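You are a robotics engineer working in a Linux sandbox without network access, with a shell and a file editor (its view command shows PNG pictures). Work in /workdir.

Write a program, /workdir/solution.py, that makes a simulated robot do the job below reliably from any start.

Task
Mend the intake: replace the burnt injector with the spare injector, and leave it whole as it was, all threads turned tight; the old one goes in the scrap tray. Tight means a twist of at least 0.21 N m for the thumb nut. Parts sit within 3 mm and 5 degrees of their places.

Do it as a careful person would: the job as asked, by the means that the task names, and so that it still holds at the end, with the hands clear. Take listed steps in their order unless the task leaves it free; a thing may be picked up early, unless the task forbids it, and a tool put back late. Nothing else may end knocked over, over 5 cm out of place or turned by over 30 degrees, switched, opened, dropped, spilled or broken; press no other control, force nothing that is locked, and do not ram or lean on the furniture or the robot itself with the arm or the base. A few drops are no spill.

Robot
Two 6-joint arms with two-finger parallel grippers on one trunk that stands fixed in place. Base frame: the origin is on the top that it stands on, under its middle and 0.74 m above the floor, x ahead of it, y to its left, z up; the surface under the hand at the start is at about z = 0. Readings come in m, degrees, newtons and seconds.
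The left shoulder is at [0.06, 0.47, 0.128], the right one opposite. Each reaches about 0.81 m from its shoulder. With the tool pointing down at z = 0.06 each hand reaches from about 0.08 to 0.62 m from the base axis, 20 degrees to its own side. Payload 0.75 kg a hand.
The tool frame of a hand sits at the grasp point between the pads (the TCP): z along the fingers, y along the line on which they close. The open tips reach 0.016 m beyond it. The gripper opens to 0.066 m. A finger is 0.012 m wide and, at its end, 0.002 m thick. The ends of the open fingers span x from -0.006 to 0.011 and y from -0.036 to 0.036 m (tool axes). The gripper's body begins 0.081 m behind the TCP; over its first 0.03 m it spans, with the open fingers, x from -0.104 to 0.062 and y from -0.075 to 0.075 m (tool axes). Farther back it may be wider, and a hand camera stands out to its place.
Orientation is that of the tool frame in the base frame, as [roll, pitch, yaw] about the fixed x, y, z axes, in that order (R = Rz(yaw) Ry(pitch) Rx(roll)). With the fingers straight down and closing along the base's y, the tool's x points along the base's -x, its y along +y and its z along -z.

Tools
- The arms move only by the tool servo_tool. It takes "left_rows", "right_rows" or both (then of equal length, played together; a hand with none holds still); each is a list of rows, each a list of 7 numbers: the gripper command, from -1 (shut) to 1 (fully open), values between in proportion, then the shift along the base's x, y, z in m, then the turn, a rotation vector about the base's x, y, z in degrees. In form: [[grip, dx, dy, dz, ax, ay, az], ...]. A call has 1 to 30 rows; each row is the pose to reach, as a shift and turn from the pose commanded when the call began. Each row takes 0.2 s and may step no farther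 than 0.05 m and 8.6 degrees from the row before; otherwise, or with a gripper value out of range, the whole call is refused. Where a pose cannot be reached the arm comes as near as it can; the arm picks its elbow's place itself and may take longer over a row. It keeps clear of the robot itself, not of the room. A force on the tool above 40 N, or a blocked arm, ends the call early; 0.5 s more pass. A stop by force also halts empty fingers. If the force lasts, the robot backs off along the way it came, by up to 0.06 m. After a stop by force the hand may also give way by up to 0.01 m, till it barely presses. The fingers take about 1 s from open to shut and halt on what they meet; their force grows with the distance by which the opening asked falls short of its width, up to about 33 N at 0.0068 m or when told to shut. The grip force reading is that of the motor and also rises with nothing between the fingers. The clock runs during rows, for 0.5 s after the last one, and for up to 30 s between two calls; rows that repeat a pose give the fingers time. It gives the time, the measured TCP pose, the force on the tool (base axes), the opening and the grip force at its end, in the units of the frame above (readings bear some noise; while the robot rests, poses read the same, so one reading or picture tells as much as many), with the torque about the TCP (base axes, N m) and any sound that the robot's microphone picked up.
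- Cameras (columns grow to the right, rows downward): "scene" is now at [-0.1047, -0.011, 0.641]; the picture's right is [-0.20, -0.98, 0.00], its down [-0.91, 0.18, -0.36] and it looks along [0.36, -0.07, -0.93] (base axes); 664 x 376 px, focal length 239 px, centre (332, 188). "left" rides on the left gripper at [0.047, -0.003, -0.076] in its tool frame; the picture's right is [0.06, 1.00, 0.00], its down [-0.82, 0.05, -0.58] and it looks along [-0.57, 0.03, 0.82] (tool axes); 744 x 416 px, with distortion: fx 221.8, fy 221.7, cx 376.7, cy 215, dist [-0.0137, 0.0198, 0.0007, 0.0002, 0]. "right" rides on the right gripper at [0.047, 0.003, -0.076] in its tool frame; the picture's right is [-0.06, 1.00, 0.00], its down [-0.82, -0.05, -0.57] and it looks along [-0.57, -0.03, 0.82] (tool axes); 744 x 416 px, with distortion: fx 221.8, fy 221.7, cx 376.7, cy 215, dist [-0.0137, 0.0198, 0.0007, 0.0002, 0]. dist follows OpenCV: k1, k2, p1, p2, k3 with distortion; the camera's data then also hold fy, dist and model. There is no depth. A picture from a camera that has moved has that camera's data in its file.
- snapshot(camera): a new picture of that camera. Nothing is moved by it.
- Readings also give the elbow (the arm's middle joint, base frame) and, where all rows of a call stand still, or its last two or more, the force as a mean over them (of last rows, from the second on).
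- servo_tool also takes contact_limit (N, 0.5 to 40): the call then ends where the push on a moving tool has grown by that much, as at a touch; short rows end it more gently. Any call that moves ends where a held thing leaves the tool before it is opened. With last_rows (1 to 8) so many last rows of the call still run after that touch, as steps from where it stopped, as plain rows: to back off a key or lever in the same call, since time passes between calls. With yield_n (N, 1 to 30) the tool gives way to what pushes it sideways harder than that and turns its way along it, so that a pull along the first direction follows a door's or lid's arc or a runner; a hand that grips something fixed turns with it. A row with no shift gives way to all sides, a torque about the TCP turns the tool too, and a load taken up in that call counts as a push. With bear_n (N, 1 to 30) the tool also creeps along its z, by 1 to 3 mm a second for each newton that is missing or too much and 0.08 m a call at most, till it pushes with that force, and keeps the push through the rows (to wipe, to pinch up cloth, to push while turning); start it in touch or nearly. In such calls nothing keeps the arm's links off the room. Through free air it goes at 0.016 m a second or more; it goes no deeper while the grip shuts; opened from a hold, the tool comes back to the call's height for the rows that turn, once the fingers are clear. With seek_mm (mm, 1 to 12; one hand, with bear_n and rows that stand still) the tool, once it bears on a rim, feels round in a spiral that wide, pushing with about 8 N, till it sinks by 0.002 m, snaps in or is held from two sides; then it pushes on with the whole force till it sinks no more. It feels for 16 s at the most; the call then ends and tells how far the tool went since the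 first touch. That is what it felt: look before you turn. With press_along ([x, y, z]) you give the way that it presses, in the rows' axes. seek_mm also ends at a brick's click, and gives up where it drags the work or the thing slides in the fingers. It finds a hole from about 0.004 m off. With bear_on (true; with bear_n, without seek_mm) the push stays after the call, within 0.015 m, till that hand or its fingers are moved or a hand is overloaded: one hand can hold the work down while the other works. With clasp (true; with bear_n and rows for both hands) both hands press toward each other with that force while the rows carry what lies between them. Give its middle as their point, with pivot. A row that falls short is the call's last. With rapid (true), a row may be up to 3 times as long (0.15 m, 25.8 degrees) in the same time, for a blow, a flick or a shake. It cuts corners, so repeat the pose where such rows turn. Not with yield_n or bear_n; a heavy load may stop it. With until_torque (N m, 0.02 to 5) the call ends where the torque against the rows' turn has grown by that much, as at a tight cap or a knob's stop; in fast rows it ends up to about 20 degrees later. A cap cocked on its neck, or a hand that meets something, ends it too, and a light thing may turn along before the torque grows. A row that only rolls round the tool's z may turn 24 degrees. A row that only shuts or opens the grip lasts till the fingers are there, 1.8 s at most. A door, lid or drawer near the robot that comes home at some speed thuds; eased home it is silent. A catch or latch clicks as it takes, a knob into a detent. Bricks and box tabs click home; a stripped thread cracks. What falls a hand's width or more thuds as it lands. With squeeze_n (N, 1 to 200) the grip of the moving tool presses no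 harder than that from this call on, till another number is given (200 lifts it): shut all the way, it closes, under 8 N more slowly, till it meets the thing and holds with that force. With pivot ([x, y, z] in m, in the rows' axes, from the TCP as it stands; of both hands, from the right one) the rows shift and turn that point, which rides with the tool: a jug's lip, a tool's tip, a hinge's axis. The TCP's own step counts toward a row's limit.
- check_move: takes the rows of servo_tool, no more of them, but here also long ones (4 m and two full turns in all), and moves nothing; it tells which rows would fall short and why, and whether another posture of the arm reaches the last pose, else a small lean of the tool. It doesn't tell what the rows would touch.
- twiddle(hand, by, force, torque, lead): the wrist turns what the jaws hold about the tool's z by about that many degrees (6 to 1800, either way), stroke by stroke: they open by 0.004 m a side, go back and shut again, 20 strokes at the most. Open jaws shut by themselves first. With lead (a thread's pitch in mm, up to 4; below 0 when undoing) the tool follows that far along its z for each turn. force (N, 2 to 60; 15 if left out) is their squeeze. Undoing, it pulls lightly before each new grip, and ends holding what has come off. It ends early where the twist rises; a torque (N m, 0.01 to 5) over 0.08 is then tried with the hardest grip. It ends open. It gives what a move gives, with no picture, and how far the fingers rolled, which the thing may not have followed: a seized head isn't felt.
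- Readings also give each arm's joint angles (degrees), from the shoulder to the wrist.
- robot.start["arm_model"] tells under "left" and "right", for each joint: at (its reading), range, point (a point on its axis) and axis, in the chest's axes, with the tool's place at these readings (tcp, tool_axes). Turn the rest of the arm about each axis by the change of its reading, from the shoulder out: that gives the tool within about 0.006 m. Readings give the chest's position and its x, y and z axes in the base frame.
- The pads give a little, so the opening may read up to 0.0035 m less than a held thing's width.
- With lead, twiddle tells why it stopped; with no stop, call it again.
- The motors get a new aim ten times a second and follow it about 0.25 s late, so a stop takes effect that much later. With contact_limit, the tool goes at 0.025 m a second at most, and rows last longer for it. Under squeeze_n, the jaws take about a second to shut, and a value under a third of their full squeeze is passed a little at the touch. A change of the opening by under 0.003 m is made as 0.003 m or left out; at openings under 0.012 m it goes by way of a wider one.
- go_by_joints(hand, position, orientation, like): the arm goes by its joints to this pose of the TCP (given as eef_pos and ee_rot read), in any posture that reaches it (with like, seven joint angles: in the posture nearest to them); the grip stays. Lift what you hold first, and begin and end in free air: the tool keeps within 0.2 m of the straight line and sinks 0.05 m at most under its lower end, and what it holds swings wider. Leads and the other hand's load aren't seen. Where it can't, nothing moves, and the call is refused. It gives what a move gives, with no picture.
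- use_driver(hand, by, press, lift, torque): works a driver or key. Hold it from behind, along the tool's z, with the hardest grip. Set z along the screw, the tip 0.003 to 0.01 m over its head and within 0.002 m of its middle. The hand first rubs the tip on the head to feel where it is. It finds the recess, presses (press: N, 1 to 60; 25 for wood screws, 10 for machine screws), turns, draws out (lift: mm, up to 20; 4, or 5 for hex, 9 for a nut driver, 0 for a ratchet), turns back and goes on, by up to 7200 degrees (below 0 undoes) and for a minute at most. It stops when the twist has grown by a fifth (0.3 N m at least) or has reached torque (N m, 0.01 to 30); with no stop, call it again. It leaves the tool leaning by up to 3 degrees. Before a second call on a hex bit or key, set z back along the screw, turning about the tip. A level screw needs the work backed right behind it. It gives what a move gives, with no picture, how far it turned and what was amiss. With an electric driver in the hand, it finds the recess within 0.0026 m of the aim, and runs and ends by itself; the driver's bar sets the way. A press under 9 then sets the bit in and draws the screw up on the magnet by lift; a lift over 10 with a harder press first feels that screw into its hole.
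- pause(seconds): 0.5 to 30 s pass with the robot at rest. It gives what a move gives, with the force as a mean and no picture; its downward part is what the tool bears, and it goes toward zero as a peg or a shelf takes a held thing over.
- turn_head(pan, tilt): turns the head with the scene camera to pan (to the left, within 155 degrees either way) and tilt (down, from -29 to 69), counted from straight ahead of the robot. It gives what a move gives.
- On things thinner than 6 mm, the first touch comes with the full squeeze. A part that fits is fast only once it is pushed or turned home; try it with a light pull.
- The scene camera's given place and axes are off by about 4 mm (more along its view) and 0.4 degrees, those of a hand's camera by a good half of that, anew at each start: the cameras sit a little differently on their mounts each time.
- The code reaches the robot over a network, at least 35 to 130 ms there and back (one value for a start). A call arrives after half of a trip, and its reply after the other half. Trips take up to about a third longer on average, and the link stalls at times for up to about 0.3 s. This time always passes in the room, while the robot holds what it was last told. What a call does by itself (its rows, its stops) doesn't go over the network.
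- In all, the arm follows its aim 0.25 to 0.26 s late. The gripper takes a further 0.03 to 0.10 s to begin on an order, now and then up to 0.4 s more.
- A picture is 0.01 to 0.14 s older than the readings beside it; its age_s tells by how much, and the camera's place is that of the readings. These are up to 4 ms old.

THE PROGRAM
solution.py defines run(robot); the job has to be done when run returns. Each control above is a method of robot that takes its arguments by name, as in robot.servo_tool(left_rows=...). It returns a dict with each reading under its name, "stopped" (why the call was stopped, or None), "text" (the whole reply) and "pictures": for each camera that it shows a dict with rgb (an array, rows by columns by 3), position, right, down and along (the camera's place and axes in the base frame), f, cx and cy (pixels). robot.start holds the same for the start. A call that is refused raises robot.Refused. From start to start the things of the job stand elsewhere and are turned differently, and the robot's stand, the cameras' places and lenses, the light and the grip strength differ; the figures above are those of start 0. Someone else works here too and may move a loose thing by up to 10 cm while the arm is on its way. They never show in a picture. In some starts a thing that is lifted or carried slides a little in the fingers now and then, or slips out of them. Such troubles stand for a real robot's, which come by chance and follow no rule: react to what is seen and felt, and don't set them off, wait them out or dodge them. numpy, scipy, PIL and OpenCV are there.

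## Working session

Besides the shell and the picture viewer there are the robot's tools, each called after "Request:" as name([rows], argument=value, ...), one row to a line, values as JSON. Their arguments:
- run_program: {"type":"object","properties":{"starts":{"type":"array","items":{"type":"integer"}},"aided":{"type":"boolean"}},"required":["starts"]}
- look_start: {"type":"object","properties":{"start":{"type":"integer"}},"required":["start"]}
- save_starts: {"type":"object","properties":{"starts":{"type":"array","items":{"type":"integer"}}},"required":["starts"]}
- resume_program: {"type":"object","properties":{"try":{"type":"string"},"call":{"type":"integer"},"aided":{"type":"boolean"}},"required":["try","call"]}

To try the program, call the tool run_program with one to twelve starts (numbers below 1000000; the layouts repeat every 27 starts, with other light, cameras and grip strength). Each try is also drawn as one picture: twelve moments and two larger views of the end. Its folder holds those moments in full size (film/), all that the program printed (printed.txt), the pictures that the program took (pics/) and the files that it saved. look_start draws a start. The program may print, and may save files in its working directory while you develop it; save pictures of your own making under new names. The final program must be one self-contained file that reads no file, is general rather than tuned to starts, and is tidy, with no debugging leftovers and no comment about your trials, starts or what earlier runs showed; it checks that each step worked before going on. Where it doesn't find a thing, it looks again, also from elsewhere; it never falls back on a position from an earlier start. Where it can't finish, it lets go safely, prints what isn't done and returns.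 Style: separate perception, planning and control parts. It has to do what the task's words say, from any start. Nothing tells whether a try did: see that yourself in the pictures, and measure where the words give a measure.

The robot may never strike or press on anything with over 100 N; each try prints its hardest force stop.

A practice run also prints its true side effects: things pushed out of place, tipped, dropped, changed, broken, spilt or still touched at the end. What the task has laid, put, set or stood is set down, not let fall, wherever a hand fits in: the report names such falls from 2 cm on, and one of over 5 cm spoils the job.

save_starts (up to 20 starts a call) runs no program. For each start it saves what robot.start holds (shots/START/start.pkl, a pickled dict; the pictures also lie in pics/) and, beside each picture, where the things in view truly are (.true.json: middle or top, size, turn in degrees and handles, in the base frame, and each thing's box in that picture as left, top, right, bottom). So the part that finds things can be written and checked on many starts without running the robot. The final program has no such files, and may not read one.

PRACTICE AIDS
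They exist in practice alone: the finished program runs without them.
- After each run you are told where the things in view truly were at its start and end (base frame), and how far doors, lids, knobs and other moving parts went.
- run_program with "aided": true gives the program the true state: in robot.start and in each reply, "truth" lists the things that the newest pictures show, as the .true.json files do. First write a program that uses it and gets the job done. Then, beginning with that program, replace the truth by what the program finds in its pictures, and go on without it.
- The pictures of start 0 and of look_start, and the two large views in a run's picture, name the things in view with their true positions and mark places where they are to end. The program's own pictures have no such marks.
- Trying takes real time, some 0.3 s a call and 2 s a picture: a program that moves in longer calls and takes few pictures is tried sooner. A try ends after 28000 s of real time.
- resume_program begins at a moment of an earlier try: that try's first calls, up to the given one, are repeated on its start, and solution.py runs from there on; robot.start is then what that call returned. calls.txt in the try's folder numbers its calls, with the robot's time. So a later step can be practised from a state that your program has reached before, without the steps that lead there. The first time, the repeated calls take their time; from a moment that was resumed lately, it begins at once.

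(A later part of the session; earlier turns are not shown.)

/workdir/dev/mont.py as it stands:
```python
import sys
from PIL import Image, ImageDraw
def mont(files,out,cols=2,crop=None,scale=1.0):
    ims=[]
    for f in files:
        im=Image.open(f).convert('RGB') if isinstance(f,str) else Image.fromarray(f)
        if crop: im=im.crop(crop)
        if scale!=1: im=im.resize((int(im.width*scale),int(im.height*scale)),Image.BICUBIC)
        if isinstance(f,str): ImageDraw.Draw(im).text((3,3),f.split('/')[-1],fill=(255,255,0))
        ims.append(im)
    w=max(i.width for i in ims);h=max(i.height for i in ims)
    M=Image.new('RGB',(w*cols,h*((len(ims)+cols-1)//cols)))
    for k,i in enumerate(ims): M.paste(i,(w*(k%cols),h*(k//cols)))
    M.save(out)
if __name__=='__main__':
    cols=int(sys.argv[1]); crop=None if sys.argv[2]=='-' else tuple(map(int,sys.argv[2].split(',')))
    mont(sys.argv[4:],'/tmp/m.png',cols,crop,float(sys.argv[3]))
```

View /tmp/a.png

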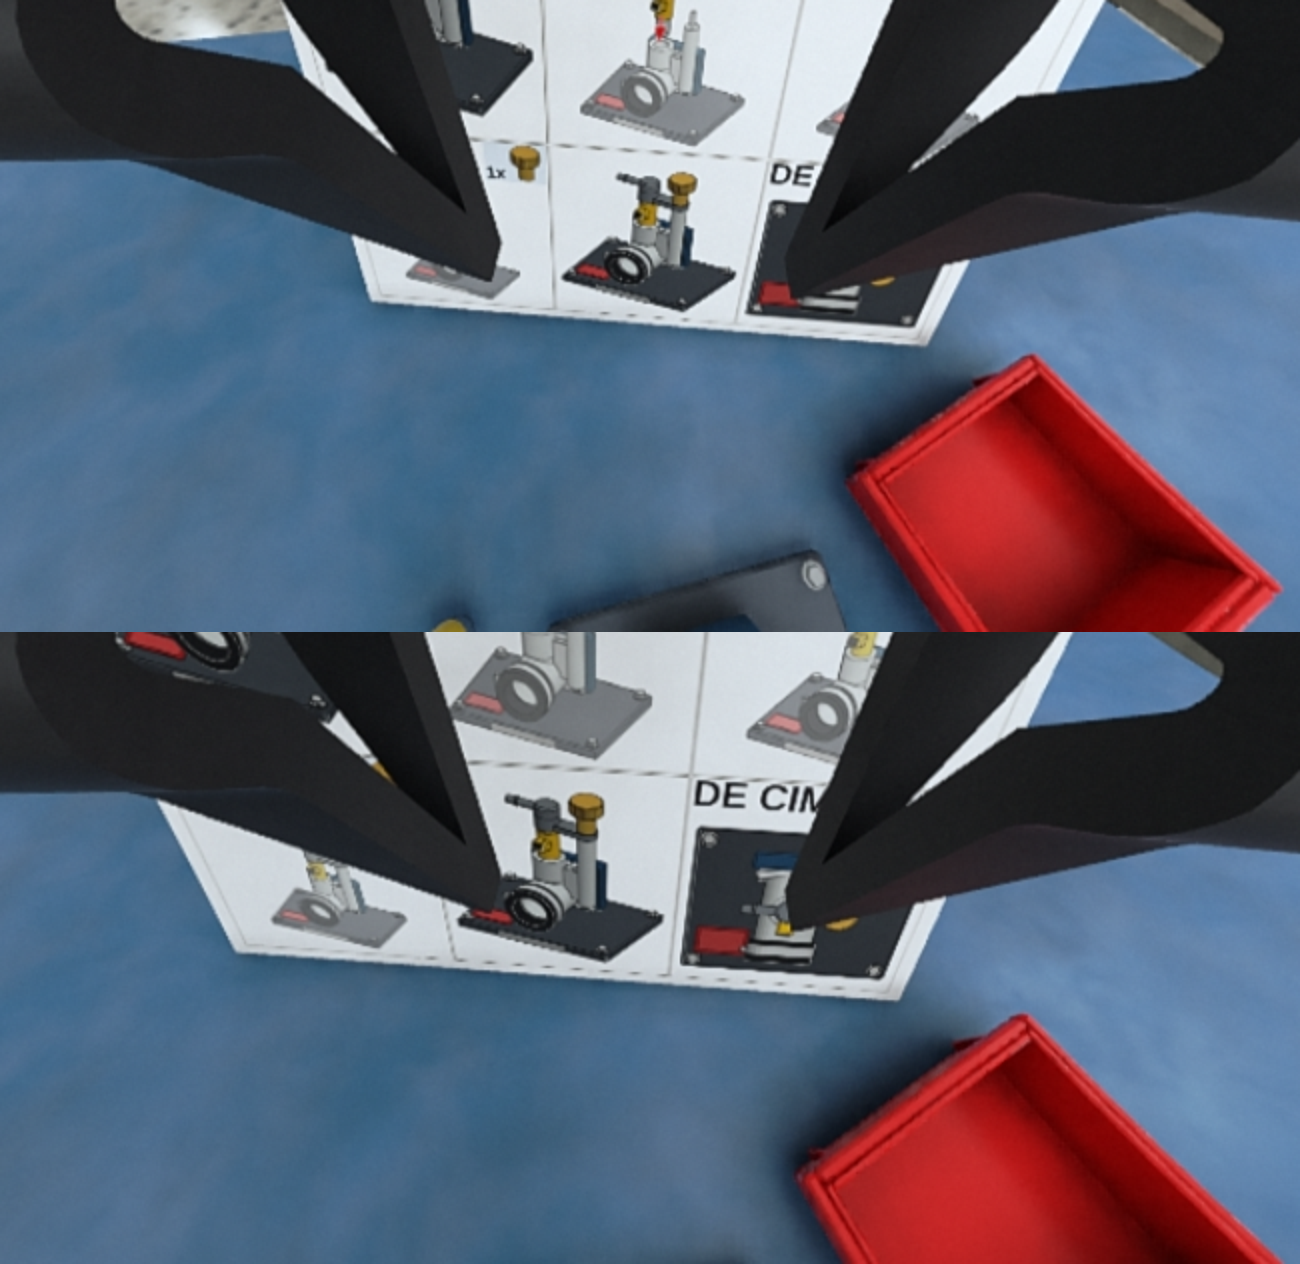

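View /tmp/m.png

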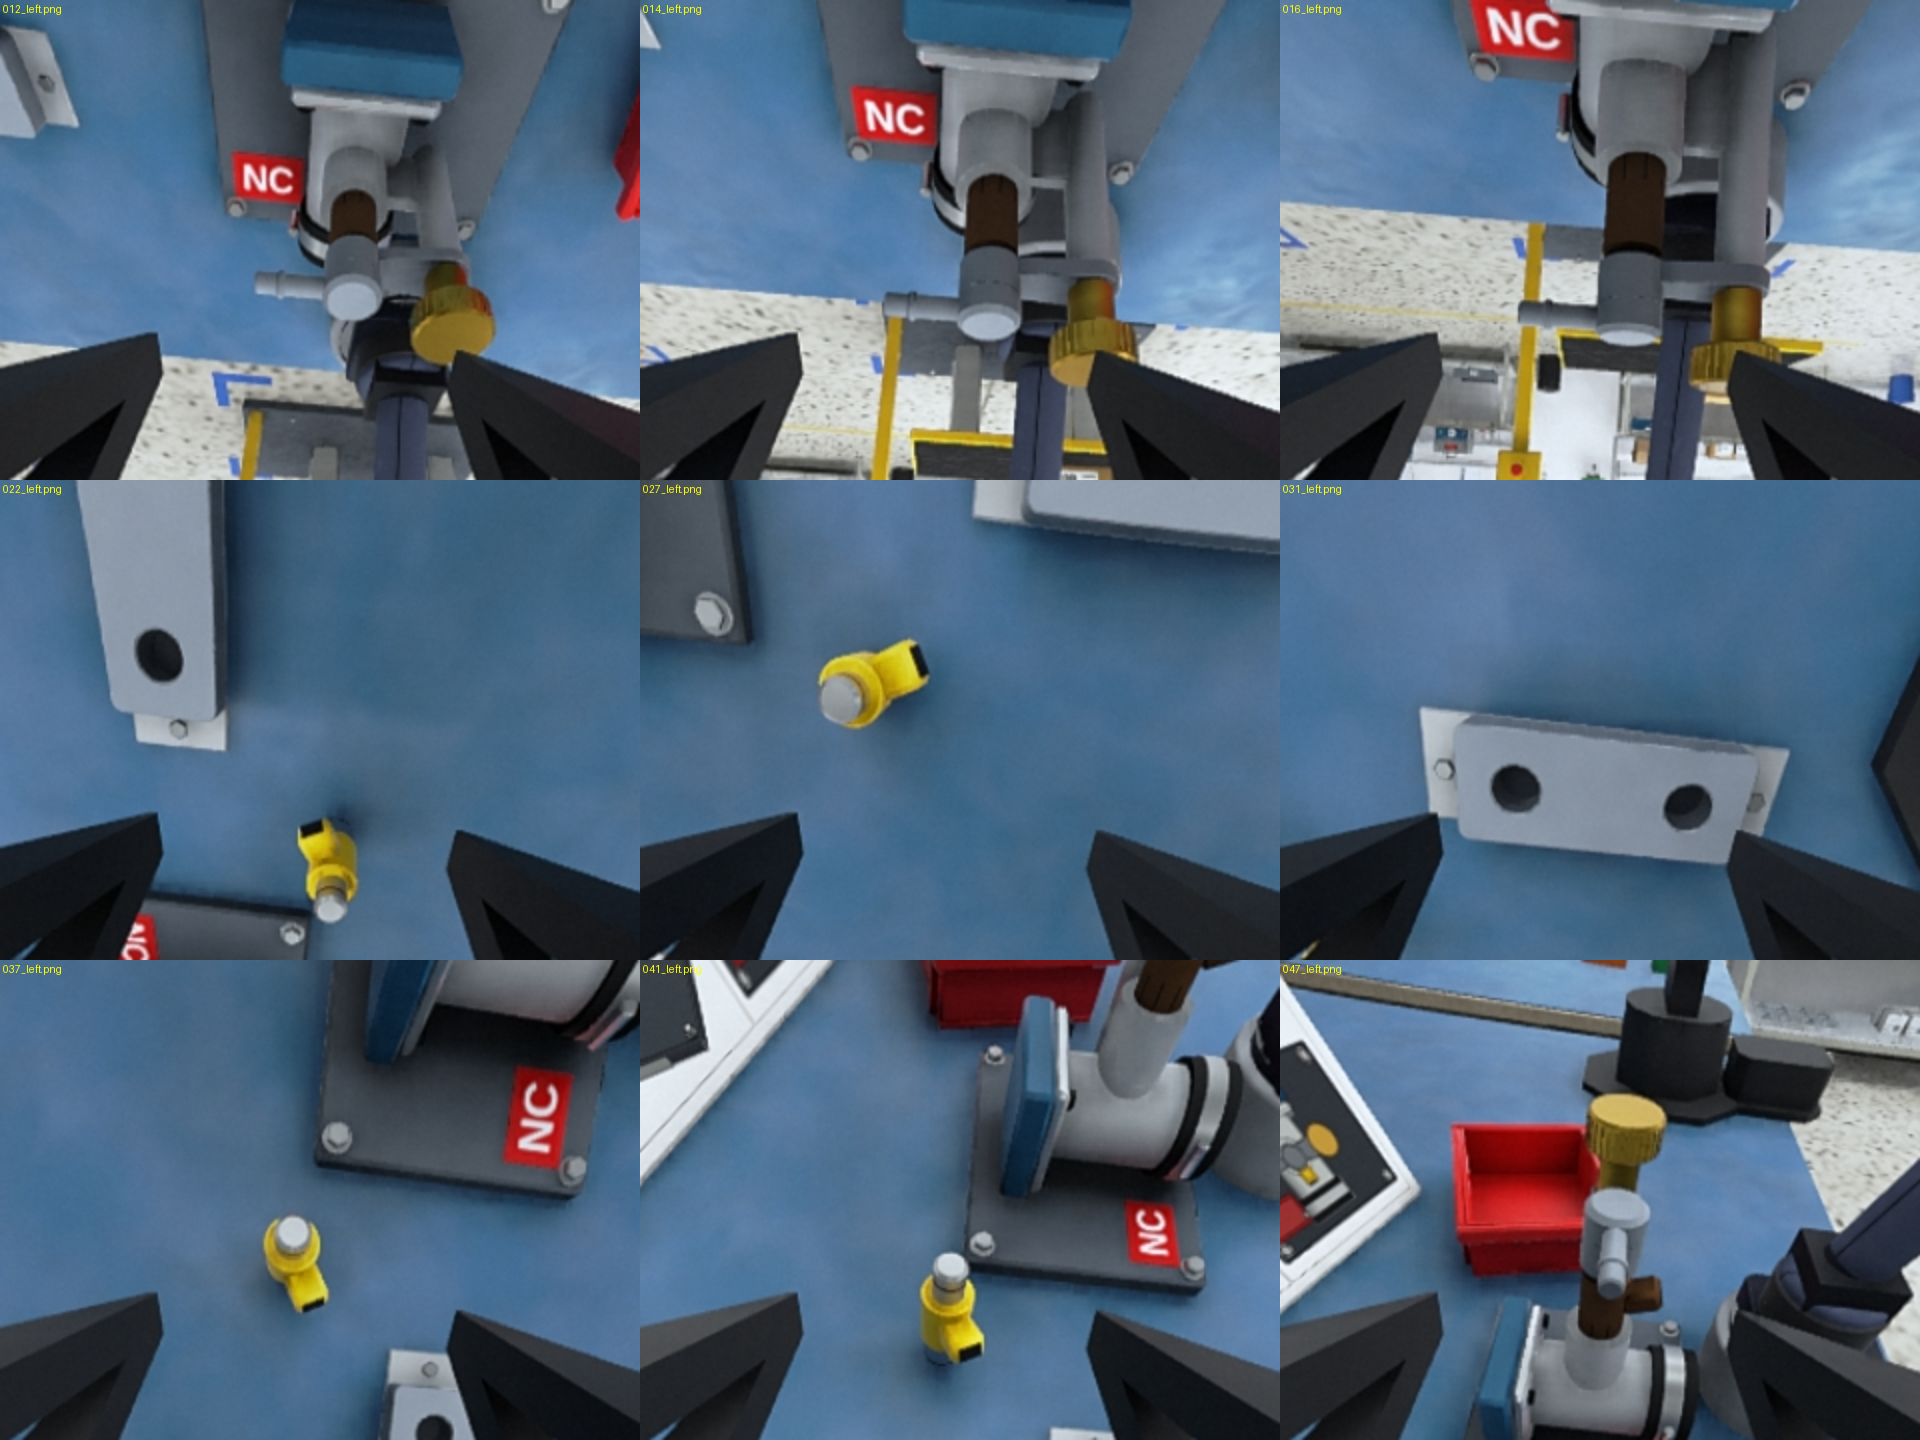

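```bash
cd /workdir/dev; cat > ba0.py <<'EOF'
import pickle, numpy as np, cv2
from scipy.optimize import least_squares
from scipy.spatial.transform import Rotation as Rot
L=pickle.load(open('../runs/003_start4/log.pkl','rb')); L2=pickle.load(open('../runs/004_start4/log.pkl','rb'))
def m1(k,pts): return {n:((x-648*(k%3))/1.8+200-.2,(y-468*(k//3))/1.8-.2) for n,(x,y) in pts.items()}
def m2(k,pts): return {n:((x-640*(k%3))/2+220-.25,(y-480*(k//3))/2-.25) for n,(x,y) in pts.items()}
obs=[(L[2],m1(0,dict(A=(156,54),B=(432,86),C=(393,285),N=(165,218),K=(296,221),l1=(427,100),l2=(419,157),pA=(140,32),pB=(447,70),pC=(403,293),sp=(409,230),rb=(555,207),h1=(614,212),b1=(232,287),b2=(356,296),f1=(239,259),f2=(353,268),cn=(302,140)))),
(L[3],m1(1,dict(A=(814,197),C=(1110,185),D=(932,324),N=(861,301),K=(948,220),sp=(1041,137),l1=(1014,9),l2=(1042,49),l3=(977,116),pA=(802,192),pC=(1128,184),pD=(934,334),b1=(966,305),b2=(1071,224),S=(1276,135)))),
(L[4],m1(2,dict(A=(1546,290),B=(1547,13),C=(1764,40),D=(1699,308),N=(1610,341),K=(1621,223),sp=(1637,82),l1=(1561,16),l2=(1613,22),l3=(1607,119),pC=(1781,21),pD=(1709,317),b1=(1714,269),b2=(1750,117)))),
(L[6],m1(3,dict(C=(204,487),D=(498,525),N=(432,745),K=(309,715),sp=(200,702),l2=(215,659),pD=(519,506),rb=(50,597),b1=(420,537),b2=(251,513)))),
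(L2[2],m2(0,dict(B=(236,208),A=(465,230),D=(555,0),K=(353,299),N=(452,332),sp=(256,283),l2=(233,152),l1=(234,197),l3=(302,157),rb=(47,83)))),
(L2[3],m2(1,dict(B=(860,150),A=(1122,172),K=(988,323),sp=(886,305),l2=(852,86),l1=(853,138),l3=(936,92),l4=(936,145)))),
(L2[4],m2(2,dict(B=(1485,68),A=(1796,97),K=(1627,335),sp=(1520,313),l1=(1474,50),l4=(1573,60)))),
(L2[10],m2(7,dict(C=(982,1245),B=(1194,1267),D=(995,1054),l1=(1179,1268),l2=(1128,1262),l3=(1126,1201),l4=(1168,1204),S=(950,1270),pC=(962,1260),pB=(1205,1283),b2=(1002,1192)))),
(L2[9],m2(6,dict(C=(337,1138),B=(573,1169),l1=(556,1167),l2=(505,1161),l3=(518,1066),l4=(573,1072),S=(293,1232),pC=(314,1155),pB=(580,1188),rb=(430,1368),h1=(434,1432)))),
(L2[6],m2(4,dict(C=(711,613),pC=(750,640),S=(842,697)))),
(L2[5],m2(3,dict(C=(292,934),S=(330,908),rb=(179,728),h1=(159,655)))),
]
obs[9][1].pop('pC')
obs.pop(9)
names=sorted({n for _,o in obs for n in o})
known=dict(N=(0,-.036,.159),K=(0,0,.145))
O=np.array([.12,.05,0])
def proj(P,R,t,pic):
    c=(P-t)@R; x=c[0]/c[2];y=c[1]/c[2];r=x*x+y*y;k=pic['dist'];s=1+k[0]*r+k[1]*r*r
    return np.array([pic['f']*x*s+pic['cx'],pic['f']*y*s+pic['cy']])
def res(z):
    P=z[6*len(obs):].reshape(-1,3); r=[]
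    for i,(l,o) in enumerate(obs):
        p=l['pic'];R=Rot.from_rotvec(z[6*i:6*i+3]).as_matrix()@np.c_[p['right'],p['down'],p['along']];t=p['position']-O+z[6*i+3:6*i+6]
        for n,u in o.items(): r+=list(proj(P[names.index(n)],R,t,p)-u)
        r+=list(z[6*i:6*i+3]/.1)+list(z[6*i+3:6*i+6]/.01)
    for n,k in known.items(): r+=list((P[names.index(n)]-k)/1e-4)
    g=lambda n:P[names.index(n)]
    r+=[(g('A')[2]-g(n)[2])/1e-4 for n in 'BCD']+[(g('A')[0]-g('B')[0])/1e-4,(g('S')[2]-.068)/2e-4,(g('sp')[1]-.036)/2e-4]
    return np.array(r)
z=np.r_[np.zeros(6*len(obs)),np.tile([0,0,.03],len(names))]
z=least_squares(res,z).x
s=least_squares(res,z,loss='soft_l1'); z=s.x
print(np.median(abs(s.fun)),abs(s.fun).max())
for n,p in zip(names,z[6*len(obs):].reshape(-1,3)): print(n,np.round(p*1000,1))
for i in range(len(obs)): print(np.round(np.degrees(z[6*i:6*i+3]),1),np.round(z[6*i+3:6*i+6]*1000,1))
EOF
python3 ba0.py
```

```text
0.31354560332741244 11.334901353265181
A [-50.2 -77.8  13.6]
B [-50.2  66.1  13.6]
C [58.  65.6 13.6]
D [ 56.9 -77.8  13.6]
K [ -0.  -0. 145.]
N [  0. -36. 159.]
S [ 72.1 121.7  68. ]
b1 [ 48.1 -33.6  69.5]
b2 [53.5 37.  34.1]
cn [-24.5   3.4 425.5]
f1 [ 27.  -25.8  93.8]
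f2 [ 315.5  166.  -964.7]
h1 [  1.7 189.   20.4]
l1 [-42.8  66.4  12.9]
l2 [-17.7  66.2  12.7]
l3 [-18.1  25.9  11.7]
l4 [-43.1  25.6  12.7]
pA [-60.3 -89.7  -5.1]
pB [-57.1  72.8  10.3]
pC [65.6 73.6 10.4]
pD [ 64.8 -83.9  13.3]
rb [  2.9 161.1   6.2]
sp [1.000e-01 3.600e+01 1.411e+02]
[0.1 3.  1.3] [4.1 6.3 6.9]
[-0.3  2.7  1.4] [3.8 9.5 7.6]
[0.3 2.7 1.5] [5.1 8.6 5.6]
[0.3 2.1 1.2] [4.2 5.1 1.7]
[-0.6  1.7  1.3] [5.8 7.1 8.1]
[-0.8  1.7  0.7] [6.  4.4 7.3]
[-0.9  1.3  1.3] [4.3 4.4 8.2]
[-2.   1.   1.9] [ 7.2 -0.4 12.3]
[-1.2  2.5  1.7] [4.5 1.3 5.5]
[0.3 1.8 2.8] [0.3 1.8 3.1]
```

Request:
save_starts(starts=[27,50,77,104,33,51,30,32,37,40])

```text
shots/27: start.pkl, pics/000_scene.true.json, pics/000_right.true.json, pics/000_left.true.json
shots/50: start.pkl, pics/000_scene.true.json, pics/000_right.true.json, pics/000_left.true.json
shots/77: start.pkl, pics/000_scene.true.json, pics/000_right.true.json, pics/000_left.true.json
shots/104: start.pkl, pics/000_scene.true.json, pics/000_right.true.json, pics/000_left.true.json
shots/33: start.pkl, pics/000_scene.true.json, pics/000_right.true.json, pics/000_left.true.json
shots/51: start.pkl, pics/000_scene.true.json, pics/000_right.true.json, pics/000_left.true.json
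shots/30: start.pkl, pics/000_scene.true.json, pics/000_right.true.json, pics/000_left.true.json
shots/32: start.pkl, pics/000_scene.true.json, pics/000_right.true.json, pics/000_left.true.json
shots/37: start.pkl, pics/000_scene.true.json, pics/000_right.true.json, pics/000_left.true.json
shots/40: start.pkl, pics/000_scene.true.json, pics/000_right.true.json, pics/000_left.true.json
```

```bash
cd /workdir; cat > dev/lay.py <<'EOF'
import json,pickle,sys
def truth(i):
    t={}
    for c in ['scene','left','right']:
        for x in json.load(open(f'/workdir/shots/{i}/pics/000_{c}.true.json'))['things']: t[x['name']]=x
    return t
if __name__=='__main__':
  for i in map(int,sys.argv[1:]):
    t=truth(i)
    def f(n):
        if n not in t: return '-'
        x=t[n]; p=x.get('centre',x.get('top')); return '%.3f %.3f %.3f y%4d t%s'%(*p,x['yaw'],x.get('tilt'))
    print(i,i%27,'|N',f('thumb nut'),'|S',f('spare injector'),t['spare injector']['size'],'|T',f('intake scrap'),'|L',f('injector change leaflet'))
EOF
python3 dev/lay.py 0 27 23 50 77 104 6 33 24 51 3 30 5 32 10 37 13 40
python3 -c "
import sys; sys.path.insert(0,'/workdir/dev')
from mont import mont
from lay import truth
from PIL import Image
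import numpy as np,json
ims=[]
for i in (23,50,77,104,6,24,16,13):
    b=[x for x in json.load(open(f'shots/{i}/pics/000_scene.true.json'))['things'] if x['name']=='spare injector'][0]['box']
    cx,cy=(b[0]+b[2])//2,(b[1]+b[3])//2
    ims.append(np.array(Image.open(f'shots/{i}/pics/000_scene.png').convert('RGB'))[cy-30:cy+30,cx-35:cx+35])
mont(ims,'/tmp/m.png',4,None,5)
"
```

```text
0 0 |N 0.120 0.014 0.143 y -90 t0 |S 0.078 0.173 0.034 y  44 t0 [0.02, 0.034, 0.068] |T 0.122 -0.172 0.004 y -54 tNone |L 0.347 0.034 0.133 y -90 t0
27 0 |N 0.120 0.014 0.143 y -90 t0 |S 0.078 0.173 0.034 y  44 t0 [0.02, 0.034, 0.068] |T 0.122 -0.172 0.004 y -54 tNone |L 0.347 0.034 0.133 y -90 t0
23 23 |N 0.120 0.064 0.143 y -90 t0 |S 0.168 0.196 0.009 y  47 t90 [0.02, 0.034, 0.068] |T 0.044 -0.171 0.004 y -55 tNone |L -
50 23 |N 0.120 0.064 0.143 y -90 t0 |S 0.168 0.196 0.009 y  47 t90 [0.02, 0.034, 0.068] |T 0.044 -0.171 0.004 y -55 tNone |L -
77 23 |N 0.120 0.064 0.143 y -90 t0 |S 0.168 0.196 0.009 y  47 t90 [0.02, 0.034, 0.068] |T 0.044 -0.171 0.004 y -55 tNone |L -
104 23 |N 0.120 0.064 0.143 y -90 t0 |S 0.168 0.196 0.009 y  47 t90 [0.02, 0.034, 0.068] |T 0.044 -0.171 0.004 y -55 tNone |L -
6 6 |N 0.120 -0.086 0.143 y -90 t0 |S 0.125 0.224 0.037 y  12 t0 [0.02, 0.034, 0.068] |T 0.045 -0.216 0.004 y-108 tNone |L 0.369 -0.101 0.133 y -76 t0
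33 6 |N 0.120 -0.086 0.143 y -90 t0 |S 0.125 0.224 0.037 y  12 t0 [0.02, 0.034, 0.068] |T 0.045 -0.216 0.004 y-108 tNone |L 0.369 -0.101 0.133 y -76 t0
24 24 |N 0.120 -0.086 0.143 y -90 t0 |S 0.104 0.109 0.037 y-109 t0 [0.02, 0.034, 0.068] |T 0.023 -0.224 0.004 y -75 tNone |L -
51 24 |N 0.120 -0.086 0.143 y -90 t0 |S 0.104 0.109 0.037 y-109 t0 [0.02, 0.034, 0.068] |T 0.023 -0.224 0.004 y -75 tNone |L -
3 3 |N 0.380 0.086 0.143 y  90 t0 |S 0.534 -0.063 0.034 y  57 t0 [0.02, 0.034, 0.068] |T 0.392 0.319 0.004 y  98 tNone |L 0.177 -0.042 0.133 y  90 t0
30 3 |N 0.380 0.086 0.143 y  90 t0 |S 0.534 -0.063 0.034 y  57 t0 [0.02, 0.034, 0.068] |T 0.392 0.319 0.004 y  98 tNone |L 0.177 -0.042 0.133 y  90 t0
5 5 |N 0.380 -0.114 0.143 y  90 t0 |S 0.346 -0.319 0.034 y  99 t0 [0.02, 0.034, 0.068] |T 0.404 0.162 0.004 y 101 tNone |L 0.194 -0.148 0.133 y  87 t0
32 5 |N 0.380 -0.114 0.143 y  90 t0 |S 0.346 -0.319 0.034 y 100 t0 [0.02, 0.034, 0.068] |T 0.404 0.162 0.004 y 101 tNone |L 0.194 -0.148 0.133 y  87 t0
10 10 |N 0.030 0.136 0.143 y  90 t0 |S 0.188 0.040 0.034 y -87 t0 [0.02, 0.034, 0.068] |T 0.118 0.255 0.004 y  87 tNone |L -
37 10 |N 0.030 0.136 0.143 y  90 t0 |S 0.188 0.040 0.034 y -87 t0 [0.02, 0.034, 0.068] |T 0.118 0.255 0.004 y  87 tNone |L -
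13 13 |N 0.030 0.136 0.143 y  90 t0 |S 0.093 0.036 0.034 y -63 t0 [0.02, 0.034, 0.068] |T 0.111 0.254 0.004 y  74 tNone |L -
40 13 |N 0.030 0.136 0.143 y  90 t0 |S 0.093 0.036 0.034 y -63 t0 [0.02, 0.034, 0.068] |T 0.111 0.254 0.004 y  74 tNone |L -
```

View /tmp/m.png

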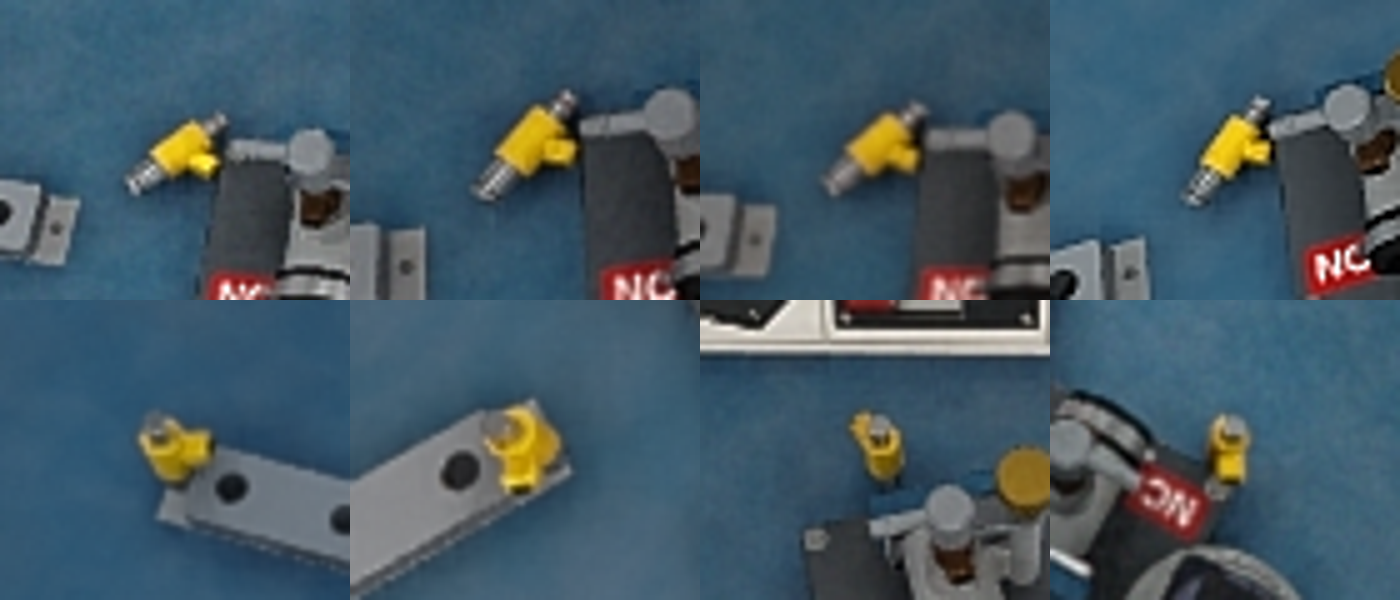

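```bash
mkdir -p /workdir/dev/src; cd /workdir/dev; cat > src/10_geometry.py <<'EOF'
import itertools
from dataclasses import dataclass, field

import cv2
import numpy as np
from scipy.spatial import ConvexHull
from scipy.spatial.transform import Rotation

# ======================================================================================
# Geometry: poses are 4 x 4 matrices, lengths are metres, angles are degrees
# ======================================================================================

MM = 0.001
X, Y, Z = np.eye(3)


def unit(vector):
    vector = np.asarray(vector, float)
    return vector / np.maximum(np.linalg.norm(vector, axis=-1, keepdims=True), 1e-12)


def norm(vector):
    return float(np.linalg.norm(vector))


def wrap(angle):
    return (angle + 180.0) % 360.0 - 180.0


def rotation(vector):
    return Rotation.from_rotvec(np.asarray(vector, float), degrees=True).as_matrix()


def rotation_vector(matrix):
    return Rotation.from_matrix(matrix[:3, :3]).as_rotvec(degrees=True)


def pose(position=(0.0, 0.0, 0.0), axes=None):
    result = np.eye(4)
    result[:3, 3] = position
    if axes is not None:
        result[:3, :3] = axes
    return result


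def upright(position, yaw=0.0):
    return pose(position, rotation(yaw * Z))


def inverse(frame):
    return pose(-frame[:3, :3].T @ frame[:3, 3], frame[:3, :3].T)


def apply(frame, points):
    return np.asarray(points, float) @ frame[:3, :3].T + frame[:3, 3]


def shifted(frame, shift):
    return pose(frame[:3, 3] + shift, frame[:3, :3])


def turn_about(point, vector):
    axes = rotation(vector)
    return pose(point - axes @ point, axes)


def heading(vector):
    return float(np.degrees(np.arctan2(vector[1], vector[0])))


def angle_between(first, second):
    return float(np.degrees(np.arctan2(norm(np.cross(first, second)), np.dot(first, second))))


def swing(first, second):
    """The shortest rotation vector that takes one direction to another."""
    return unit(np.cross(first, second)) * angle_between(first, second)


def axes_along(direction):
    """Some right-handed axes whose z is the given direction."""
    z = unit(direction)
    x = unit(np.cross(Y if abs(z[1]) < 0.9 else X, z))
    return np.column_stack([x, np.cross(z, x), z])


def difference(goal, now):
    """Shift and rotation vector, in the parent frame, that take one pose to another."""
    return goal[:3, 3] - now[:3, 3], rotation_vector(goal[:3, :3] @ now[:3, :3].T)


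def between(first, second, share):
    shift, turn = difference(second, first)
    return pose(first[:3, 3] + share * shift, rotation(share * turn) @ first[:3, :3])
EOF
cat > src/20_solids.py <<'EOF'


# ======================================================================================
# Perception, part 1: shapes of the things
# ======================================================================================

class Rod:
    """A round cylinder between two points, given in millimetres."""

    def __init__(self, start, end, radius, colour, spacing=1.6):
        start, end = np.array(start, float) * MM, np.array(end, float) * MM
        self.frame = pose(start, axes_along(end - start))
        self.length, self.radius = norm(end - start), radius * MM
        self.colour = np.array(colour, float)
        self.around = max(10, int(2 * np.pi * radius / spacing))
        self.along = int(self.length / MM / spacing)

    def hit(self, eye, rays):
        """Distance along each ray (inf for a miss) and the normal where it hits."""
        o, d = apply(inverse(self.frame), eye), rays @ self.frame[:3, :3]
        a = np.maximum(d[:, 0] ** 2 + d[:, 1] ** 2, 1e-12)
        b = d[:, :2] @ o[:2]
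        square = b * b - a * (o[:2] @ o[:2] - self.radius ** 2)
        root = np.sqrt(np.maximum(square, 0))
        dz = np.where(np.abs(d[:, 2]) < 1e-9, 1e-9, d[:, 2])
        low, high = -o[2] / dz, (self.length - o[2]) / dz
        wall, lid = (-b - root) / a, np.minimum(low, high)
        enter = np.maximum(wall, lid)
        leave = np.minimum((-b + root) / a, np.maximum(low, high))
        radial = (o + enter[:, None] * d) * [1, 1, 0] / self.radius
        normal = np.where((wall > lid)[:, None], radial, -np.sign(dz)[:, None] * Z)
        hits = (square > 0) & (enter < leave) & (enter > 0)
        return np.where(hits, enter, np.inf), normal @ self.frame[:3, :3].T

    def outline(self, eye):
        """Points on the rims and flanks as seen from the eye, and the tangents there."""
        o = apply(inverse(self.frame), eye)
        angles = np.arange(self.around) * 2 * np.pi / self.around
        ring = np.column_stack([np.cos(angles), np.sin(angles), 0 * angles])
        points = [self.radius * ring, self.radius * ring + self.length * Z]
        tangents = [np.cross(Z, ring)] * 2
        half = np.arccos(min(1.0, self.radius / max(norm(o[:2]), 1e-9)))
        heights = (np.arange(self.along) + 0.5)[:, None] / max(self.along, 1) * self.length
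        for angle in np.arctan2(o[1], o[0]) + np.array([-half, half]):
            points.append(self.radius * np.array([np.cos(angle), np.sin(angle), 0]) + heights * Z)
            tangents.append(np.tile(Z, (self.along, 1)))
        return apply(self.frame, np.vstack(points)), np.vstack(tangents) @ self.frame[:3, :3].T


class Hull:
    """The convex hull of some corners, given in millimetres."""

    def __init__(self, corners, colour, spacing=2.5):
        self.corners = np.array(corners, float) * MM
        self.colour = np.array(colour, float)
        hull = ConvexHull(self.corners)
        self.planes = np.unique(np.round(hull.equations, 7), axis=0)
        edges = set()
        for face, neighbours in enumerate(hull.neighbors):
            for other in neighbours:
                if hull.equations[face, :3] @ hull.equations[other, :3] < 0.999:
                    edges.add(tuple(sorted(set(hull.simplices[face]) & set(hull.simplices[other]))))
        self.marks = []
        for a, b in sorted(edges):
            count = int(norm(self.corners[b] - self.corners[a]) / MM / spacing)
            self.marks += [(a, b, (k + 0.5) / count) for k in range(count)]
        self.marks = np.array(self.marks).reshape(-1, 3)

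    def hit(self, eye, rays):
        slope = rays @ self.planes[:, :3].T
        slope = np.where(np.abs(slope) < 1e-9, 1e-9, slope)
        crossing = -(self.planes[:, :3] @ eye + self.planes[:, 3]) / slope
        entries = np.where(slope < 0, crossing, -np.inf)
        enter, leave = entries.max(1), np.where(slope > 0, crossing, np.inf).min(1)
        hits = (enter < leave) & (enter > 0)
        return np.where(hits, enter, np.inf), self.planes[entries.argmax(1), :3]

    def outline(self, eye):
        a, b = (self.corners[self.marks[:, k].astype(int)] for k in (0, 1))
        return a + self.marks[:, 2:] * (b - a), unit(b - a)


def box(xs, ys, zs, colour, spacing=2.5, frame=None):
    corners = np.array(list(itertools.product(xs, ys, zs)), float)
    return Hull(corners if frame is None else apply(frame, corners), colour, spacing)


def peg(x, y, bottom, top, radius, colour, spacing=1.6):
    return Rod((x, y, bottom), (x, y, top), radius, colour, spacing)
EOF
cat > src/30_views.py <<'EOF'


# ======================================================================================
# Perception, part 2: pictures, and fitting shapes to their edges
# ======================================================================================

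BENCH_COLOUR = np.array([58.0, 98.0, 138.0])


@dataclass
class Body:
    """Shapes at a pose in the base frame."""
    shapes: list
    frame: np.ndarray


@dataclass
class Edges:
    """Visible edge points of some bodies, with the colours expected on both sides."""
    points: np.ndarray
    normals: np.ndarray
    behind: np.ndarray
    ahead: np.ndarray
    source: np.ndarray

    def pick(self, chosen):
        return Edges(self.points[chosen], self.normals[chosen], self.behind[chosen],
                     self.ahead[chosen], self.source[chosen])


@dataclass
class Match:
    """The motion that lays bodies onto their picture, and how much of their outline agrees."""
    motion: np.ndarray
    share: float
    count: int
    information: np.ndarray = None


class View:
    """One picture with its lens and the believed pose of its camera."""

    def __init__(self, picture):
        self.rgb = np.asarray(picture["rgb"])
        axes = np.column_stack([picture["right"], picture["down"], picture["along"]])
        self.frame = pose(picture["position"], Rotation.from_matrix(axes).as_matrix())
        self.focal = np.array([picture["f"], picture.get("fy", picture["f"])], float)
        self.centre = np.array([picture["cx"], picture["cy"]], float) - PIXEL_ORIGIN
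        self.lens = np.array(picture.get("dist", np.zeros(5)), float)
        self.size = np.array(self.rgb.shape[1::-1])
        self._blurred = {}

    @property
    def eye(self):
        return self.frame[:3, 3]

    def _distort(self, flat):
        k1, k2, p1, p2, k3 = self.lens
        x, y = flat[..., 0], flat[..., 1]
        r2 = np.minimum(x * x + y * y, 5.0)
        gain = 1 + r2 * (k1 + r2 * (k2 + r2 * k3))
        return np.stack([x * gain + 2 * p1 * x * y + p2 * (r2 + 2 * x * x),
                         y * gain + 2 * p2 * x * y + p1 * (r2 + 2 * y * y)], -1)

    def project(self, points):
        local = (np.asarray(points, float) - self.eye) @ self.frame[:3, :3]
        flat = np.clip(local[..., :2] / np.maximum(local[..., 2:], 1e-4), -9, 9)
        return self._distort(flat) * self.focal + self.centre

    def rays(self, pixels):
        seen = (np.asarray(pixels, float) - self.centre) / self.focal
        flat = seen.copy()
        for _ in range(8):
            flat += 0.8 * (seen - self._distort(flat))
        return unit(np.concatenate([flat, np.ones_like(flat[..., :1])], -1)) @ self.frame[:3, :3].T

    def on_level(self, pixels, height):
        """Where the rays of some pixels meet a level plane."""
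        rays = self.rays(pixels)
        return self.eye + rays * (height - self.eye[2]) / np.minimum(rays[..., 2:], -1e-3)

    def inside(self, pixels, margin=2):
        return np.all((pixels >= margin) & (pixels <= self.size - 1 - margin), axis=-1)

    def colours(self, pixels, blur):
        if blur not in self._blurred:
            self._blurred[blur] = cv2.GaussianBlur(self.rgb.astype(np.float32), (0, 0), blur)
        grid = np.asarray(pixels, np.float32).reshape(len(pixels), -1, 2)
        found = cv2.remap(self._blurred[blur], grid, None, cv2.INTER_LINEAR,
                          borderMode=cv2.BORDER_REPLICATE)
        return found.reshape(*np.shape(pixels)[:-1], 3)

    def trace(self, bodies, pixels):
        """Distance, expected colour and body number (-1 for the bench) at some pixels."""
        rays = self.rays(pixels)
        depth = -self.eye[2] / np.minimum(rays[:, 2], -1e-3)
        colour, owner = np.tile(BENCH_COLOUR, (len(rays), 1)), np.full(len(rays), -1)
        for number, body in enumerate(bodies):
            eye, local = apply(inverse(body.frame), self.eye), rays @ body.frame[:3, :3]
            for shape in body.shapes:
                distance, normal = shape.hit(eye, local)
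                nearer = distance < np.where(owner < 0, np.inf, depth)
                light = 0.74 + 0.26 * (normal[nearer] @ body.frame[2, :3])
                depth[nearer], owner[nearer] = distance[nearer], number
                colour[nearer] = light[:, None] * shape.colour
        return depth, colour, owner

    def edges(self, bodies, others=(), least_contrast=18.0):
        """The edges of the bodies that should show, given the other bodies round them."""
        points, tangents, source = [], [], []
        for number, body in enumerate(bodies):
            eye = apply(inverse(body.frame), self.eye)
            for index, shape in enumerate(body.shapes):
                p, t = shape.outline(eye)
                points.append(apply(body.frame, p))
                tangents.append(t @ body.frame[:3, :3].T)
                source.append(np.column_stack([np.tile([number, index], (len(p), 1)), np.arange(len(p))]))
        points, tangents, source = np.vstack(points), np.vstack(tangents), np.vstack(source)
        pixels = self.project(points)
        along = unit(self.project(points + 1e-4 * tangents) - pixels)
        _, spaced = np.unique(np.column_stack([np.round(pixels / 1.5), source[:, :2]]), axis=0,
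                              return_index=True)
        keep = spaced[self.inside(pixels[spaced], 3)]
        points, pixels, source = points[keep], pixels[keep], source[keep]
        normals = along[keep, ::-1] * [1, -1]
        steps = np.array([-1.3, -0.15, 0.15, 1.3])[:, None, None]
        depth, colour, _ = self.trace([*bodies, *others], (pixels + steps * normals).reshape(-1, 2))
        depth, colour = depth.reshape(4, -1), colour.reshape(4, -1, 3)
        distance = np.linalg.norm(points - self.eye, axis=1)
        exposed = depth[1:3].max(0) > distance - 0.6 * MM
        exposed &= np.abs(depth[1:3] - distance).min(0) < 0.025 * distance
        sharp = np.linalg.norm(colour[2] - colour[1], axis=1) > 0.7 * least_contrast
        plain = np.linalg.norm(colour[3] - colour[0], axis=1) > least_contrast
        plain &= np.sum((colour[3] - colour[0]) * (colour[2] - colour[1]), axis=1) > 0
        return Edges(points, normals, colour[0], colour[3], source).pick(exposed & sharp & plain)

    def strength(self, edges, pixels, blur):
        """How much the picture looks like each expected edge at the pixels (edges, places, 2)."""
        step = max(0.8, blur) * edges.normals[:, None]
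        change = self.colours(pixels + step, blur) - self.colours(pixels - step, blur)
        agreeing = np.einsum("npc,nc->np", change, unit(edges.ahead - edges.behind))
        return np.maximum(agreeing, 0) ** 2 / (np.linalg.norm(change, axis=2) + 1e-6)

    def offsets(self, edges, pixels, reach):
        """For each edge, the way along its normal to the best match and the trust in that match."""
        steps = np.arange(-reach - 0.5, reach + 0.75, 0.5)
        profile = self.strength(edges, pixels[:, None] + steps[:, None] * edges.normals[:, None], 0.7)
        peaks = (profile[:, 1:-1] >= profile[:, :-2]) & (profile[:, 1:-1] > profile[:, 2:])
        worth = peaks * np.sqrt(profile[:, 1:-1]) * np.exp(-0.5 * (steps[1:-1] / reach) ** 2)
        best, rows = worth.argmax(1) + 1, np.arange(len(pixels))
        before, top, after = (profile[rows, best + k] for k in (-1, 0, 1))
        fine = np.clip(0.25 * (after - before) / np.maximum(2 * top - before - after, 1e-6), -0.5, 0.5)
        trust = np.clip((top - 3.0) / 14.0, 0, 1) * (worth.max(1) > 0) * self.inside(pixels)
        return steps[best] + fine, trust


def freedom(pivot, shifts=(), turns=()):
    """Small motions of one standard deviation each: shifts, and turns about the pivot."""
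    rows = [np.r_[shift, 0, 0, 0] for shift in shifts]
    rows += [np.r_[np.cross(pivot, np.radians(turn)), np.radians(turn)] for turn in turns]
    return np.array(rows)


def motion_of(twist, pivot):
    """The finite motion for a twist, exact for turns about the pivot."""
    turn = turn_about(pivot, np.degrees(twist[3:]))
    return shifted(turn, twist[:3] + np.cross(twist[3:], pivot))


def rough_guesses(view, edges, free, pivot, keep):
    """The most promising amounts of the free motions, from a randomised search."""
    random = np.random.default_rng(1)
    edges = edges.pick(random.permutation(len(edges.points))[:220])
    guesses = np.zeros((1, len(free)))
    for spread, blur, survivors in ((1.2, 3.0, 40), (0.4, 2.0, 25), (0.15, 1.2, 12)):
        parents = guesses[random.integers(len(guesses), size=1300)]
        guesses = np.vstack([guesses, parents + spread * random.normal(size=parents.shape)])
        twists = guesses @ free
        turns = Rotation.from_rotvec(twists[:, 3:]).as_matrix()
        moved = np.einsum("gij,nj->ngi", turns, edges.points - pivot) + pivot
        moved += twists[:, :3] + np.cross(twists[:, 3:], pivot)
        score = np.tanh(view.strength(edges, view.project(moved), blur) / 22.0).mean(0)
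        guesses = guesses[np.argsort(0.002 * np.sum(guesses ** 2, 1) - score)[:survivors]]
    chosen = [guesses[0]]
    for guess in guesses[1:]:
        if len(chosen) < keep and min(norm(guess - other) for other in chosen) > 0.8:
            chosen.append(guess)
    return chosen


def refine(view, bodies, others, free, pivot, amounts, reaches=(5.0, 3.0, 2.0)):
    """Robust least squares on the distances between expected and seen edges."""
    information = np.eye(len(free))
    for reach in reaches:
        start = motion_of(amounts @ free, pivot)
        edges = view.edges([Body(b.shapes, start @ b.frame) for b in bodies], others)
        if len(edges.points) < 8:
            return Match(start, 0.0, 0, information)
        home = apply(inverse(start), edges.points)
        for _ in range(3):
            points = apply(motion_of(amounts @ free, pivot), home)
            pixels = view.project(points)
            wanted, trust = view.offsets(edges, pixels, reach)
            speeds = free[None, :, :3] + np.cross(free[None, :, 3:], points[:, None])
            slopes = (view.project(points[:, None] + 1e-3 * speeds) - pixels[:, None]) / 1e-3
            slopes = np.einsum("nkc,nc->nk", slopes, edges.normals)
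            step = np.zeros(len(free))
            for _ in range(4):
                weights = trust / (1 + ((wanted - slopes @ step) / (0.25 * reach)) ** 2)
                information = slopes.T @ (weights[:, None] * slopes) + np.eye(len(free))
                step = np.linalg.solve(information, slopes.T @ (weights * wanted) - amounts)
            amounts = amounts + step
    share = np.mean(trust * np.exp(-0.5 * ((wanted - slopes @ step) / 0.8) ** 2))
    return Match(motion_of(amounts @ free, pivot), float(share), len(trust), information)


def fit(view, bodies, others, pivot, shifts=(), turns=(), search=True):
    """Move the bodies together, within the given freedom, onto their edges in the picture."""
    free = freedom(pivot, shifts, turns)
    guesses = [np.zeros(len(free))]
    if search:
        edges = view.edges(bodies, others)
        if len(edges.points) >= 8:
            guesses += rough_guesses(view, edges, free, pivot, 2)
    return max((refine(view, bodies, others, free, pivot, guess) for guess in guesses),
               key=lambda match: match.share)
EOF
cat > pm.py <<'EOF'
# parametric models for calibration
import numpy as np
exec(open('/workdir/dev/src/10_geometry.py').read()); exec(open('/workdir/dev/src/20_solids.py').read()); PIXEL_ORIGIN=0.5; exec(open('/workdir/dev/src/30_views.py').read())
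PLATE=(74,78,90); ALU=(165,168,176); CAPC=(138,147,166); BRASS=(145,112,25); BROWN=(78,46,22); YELLOW=(225,198,35)
BLACK=(16,16,19); RED=(190,24,28); STEEL=(160,164,172); BLUE=(40,88,128); RESTC=(135,147,168); FING=(27,29,34); HOLE=(25,28,33)
from types import SimpleNamespace as NS
P0=dict(px0=-58,px1=66,py0=-86,py1=74,pz=10,bx0=-50,bx1=58,by0=-78,by1=66,br=5.5,bz=12,lx0=-43,lx1=-18,ly0=26,ly1=66,
 tz=44,tr=21,fx0=27,fx1=33,fy=28,fz=26,kx0=35,kx1=47,ky=33,kz1=74,hx0=-50,hx1=-28,hr=25,cx0=-44,cx1=-35,cr=25.6,
 sr=14,sz=88,qr=9,qz=122,wz=70,
 nr=14,nz=149,ns=7,kr=11,gz=139,gr=4.5,ez0=122,ez1=128,ew=10,
 ir=9,i0=18,i1=56,tipr=6.5,inr=5.5,c0=42,ca=25,cl=22,cw=6,ch=5,
 rx=20,ry0=168,ry1=272,rz=20,h1=189,h2=251,rr=7.5,fl0=155,fl1=285,flx=19)
def intake(p):
    s=[box((p.px0,p.px1),(p.py0,p.py1),(0,p.pz),PLATE,4)]
    s+=[peg(x,y,p.pz,p.bz,p.br,STEEL) for x in (p.bx0,p.bx1) for y in (p.by0,p.by1)]
    s+=[box((p.lx0,p.lx1),(p.ly0,p.ly1),(p.pz,p.pz+.3),RED),
      Rod((p.hx1,0,p.tz),(p.fx0,0,p.tz),p.tr,ALU,2.5),
      box((p.fx0,p.fx1),(-p.fy,p.fy),(p.tz-p.fz,p.tz+p.fz),ALU),
      box((p.kx0,p.kx1),(-p.ky,p.ky),(p.pz,p.kz1),BLUE),
      Rod((p.hx0,0,p.tz),(p.hx1,0,p.tz),p.hr,BLACK,2.5),
      Rod((p.cx0,0,p.tz),(p.cx1,0,p.tz),p.cr,STEEL,2.5),
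      peg(0,0,p.tz,p.sz,p.sr,ALU),peg(0,-36,p.pz,p.qz,p.qr,ALU)]
    return s
def rest(p):
    return [box((-p.rx,p.rx),(p.ry0,p.ry1),(0,p.rz),RESTC),box((-p.flx,p.flx),(p.fl0,p.fl1),(0,3),STEEL),
      peg(0,p.h1,p.rz,p.rz+.1,p.rr,HOLE),peg(0,p.h2,p.rz,p.rz+.1,p.rr,HOLE)]
def nut(p): return [peg(0,0,0,p.nz-128,p.ns,BRASS),peg(0,0,p.nz-128,31,p.nr,BRASS)]
def cap(p): return [peg(0,0,0,24,p.kr,CAPC),Rod((0,0,p.gz-121),(0,36,p.gz-121),p.gr,CAPC),box((-p.ew,p.ew),(-36,0),(p.ez0-121,p.ez1-121),CAPC),peg(0,-36,p.ez0-121,p.ez1-121,p.ew,CAPC)]
def inj(p,col):
    F=pose((0,0,p.c0),rotation([0,p.ca,0]))
    return [peg(0,0,0,p.i0,p.tipr,STEEL),peg(0,0,p.i0,p.i1,p.ir,col),peg(0,0,p.i1,68,p.inr,STEEL),box((-p.cl,0),(-p.cw,p.cw),(-p.ch,p.ch),col,1.6,F)]
def overlay(view,bodies,others=(),scale=2,crop=None):
    im=cv2.resize(view.rgb,None,fx=scale,fy=scale,interpolation=cv2.INTER_CUBIC)
    e=view.edges(bodies,others); px=view.project(e.points)
    w,t=view.offsets(e,px,2.0)
    for (u,v),a,b in zip(px,w,t):
        cv2.circle(im,(int(round((u+.5)*scale-.5)),int(round((v+.5)*scale-.5))),1,(0,255,0) if (abs(a)<.8 and b>.3) else (255,0,255),-1)
    if crop: im=im[crop[1]*scale:crop[3]*scale,crop[0]*scale:crop[2]*scale]
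    return im
EOF
cat > t1.py <<'EOF'
from pm import *
from mont import mont
import pickle,time
L=pickle.load(open('../runs/003_start4/log.pkl','rb')); L2=pickle.load(open('../runs/004_start4/log.pkl','rb'))
p=NS(**P0); F=pose((.12,.05,0))
B=[Body(intake(p),F),Body(rest(p),F),Body(nut(p),F@pose((0,-.036,.128))),Body(cap(p),F@pose((0,0,.121))),Body(inj(p,BROWN),F@pose((0,0,.066)))]
ims=[]
for l in [L[2],L[4],L[6],L2[3],L2[10],L2[12]]:
    v=View(l['pic']); t=time.time()
    m=fit(v,B,[],v.eye,np.eye(3)*.006,np.eye(3)*3)
    print(m.share,m.count,time.time()-t,rotation_vector(inverse(m.motion)))
    v.frame=inverse(m.motion)@v.frame
    ims.append(overlay(v,B,[],2,(220,0,540,240)))
mont(ims,'/tmp/m.png',3)
EOF
python3 t1.py
```

```text
0.5583264938539364 902 0.4506034851074219 [0.16290284 3.24827088 1.46333612]
0.5066191991439895 674 0.4631829261779785 [0.18808131 3.16704859 1.61765906]
0.4546621456991785 815 0.5265769958496094 [0.15277568 2.70443323 1.99942227]
0.3764243746705592 872 0.5248463153839111 [-0.26029991  0.73430396  0.96548194]
0.3933034135190716 881 0.5014660358428955 [-3.72448256  0.91445478  2.41867173]
0.46477758629671745 878 0.48324060440063477 [-2.23711658  2.45669867  2.37197128]
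```

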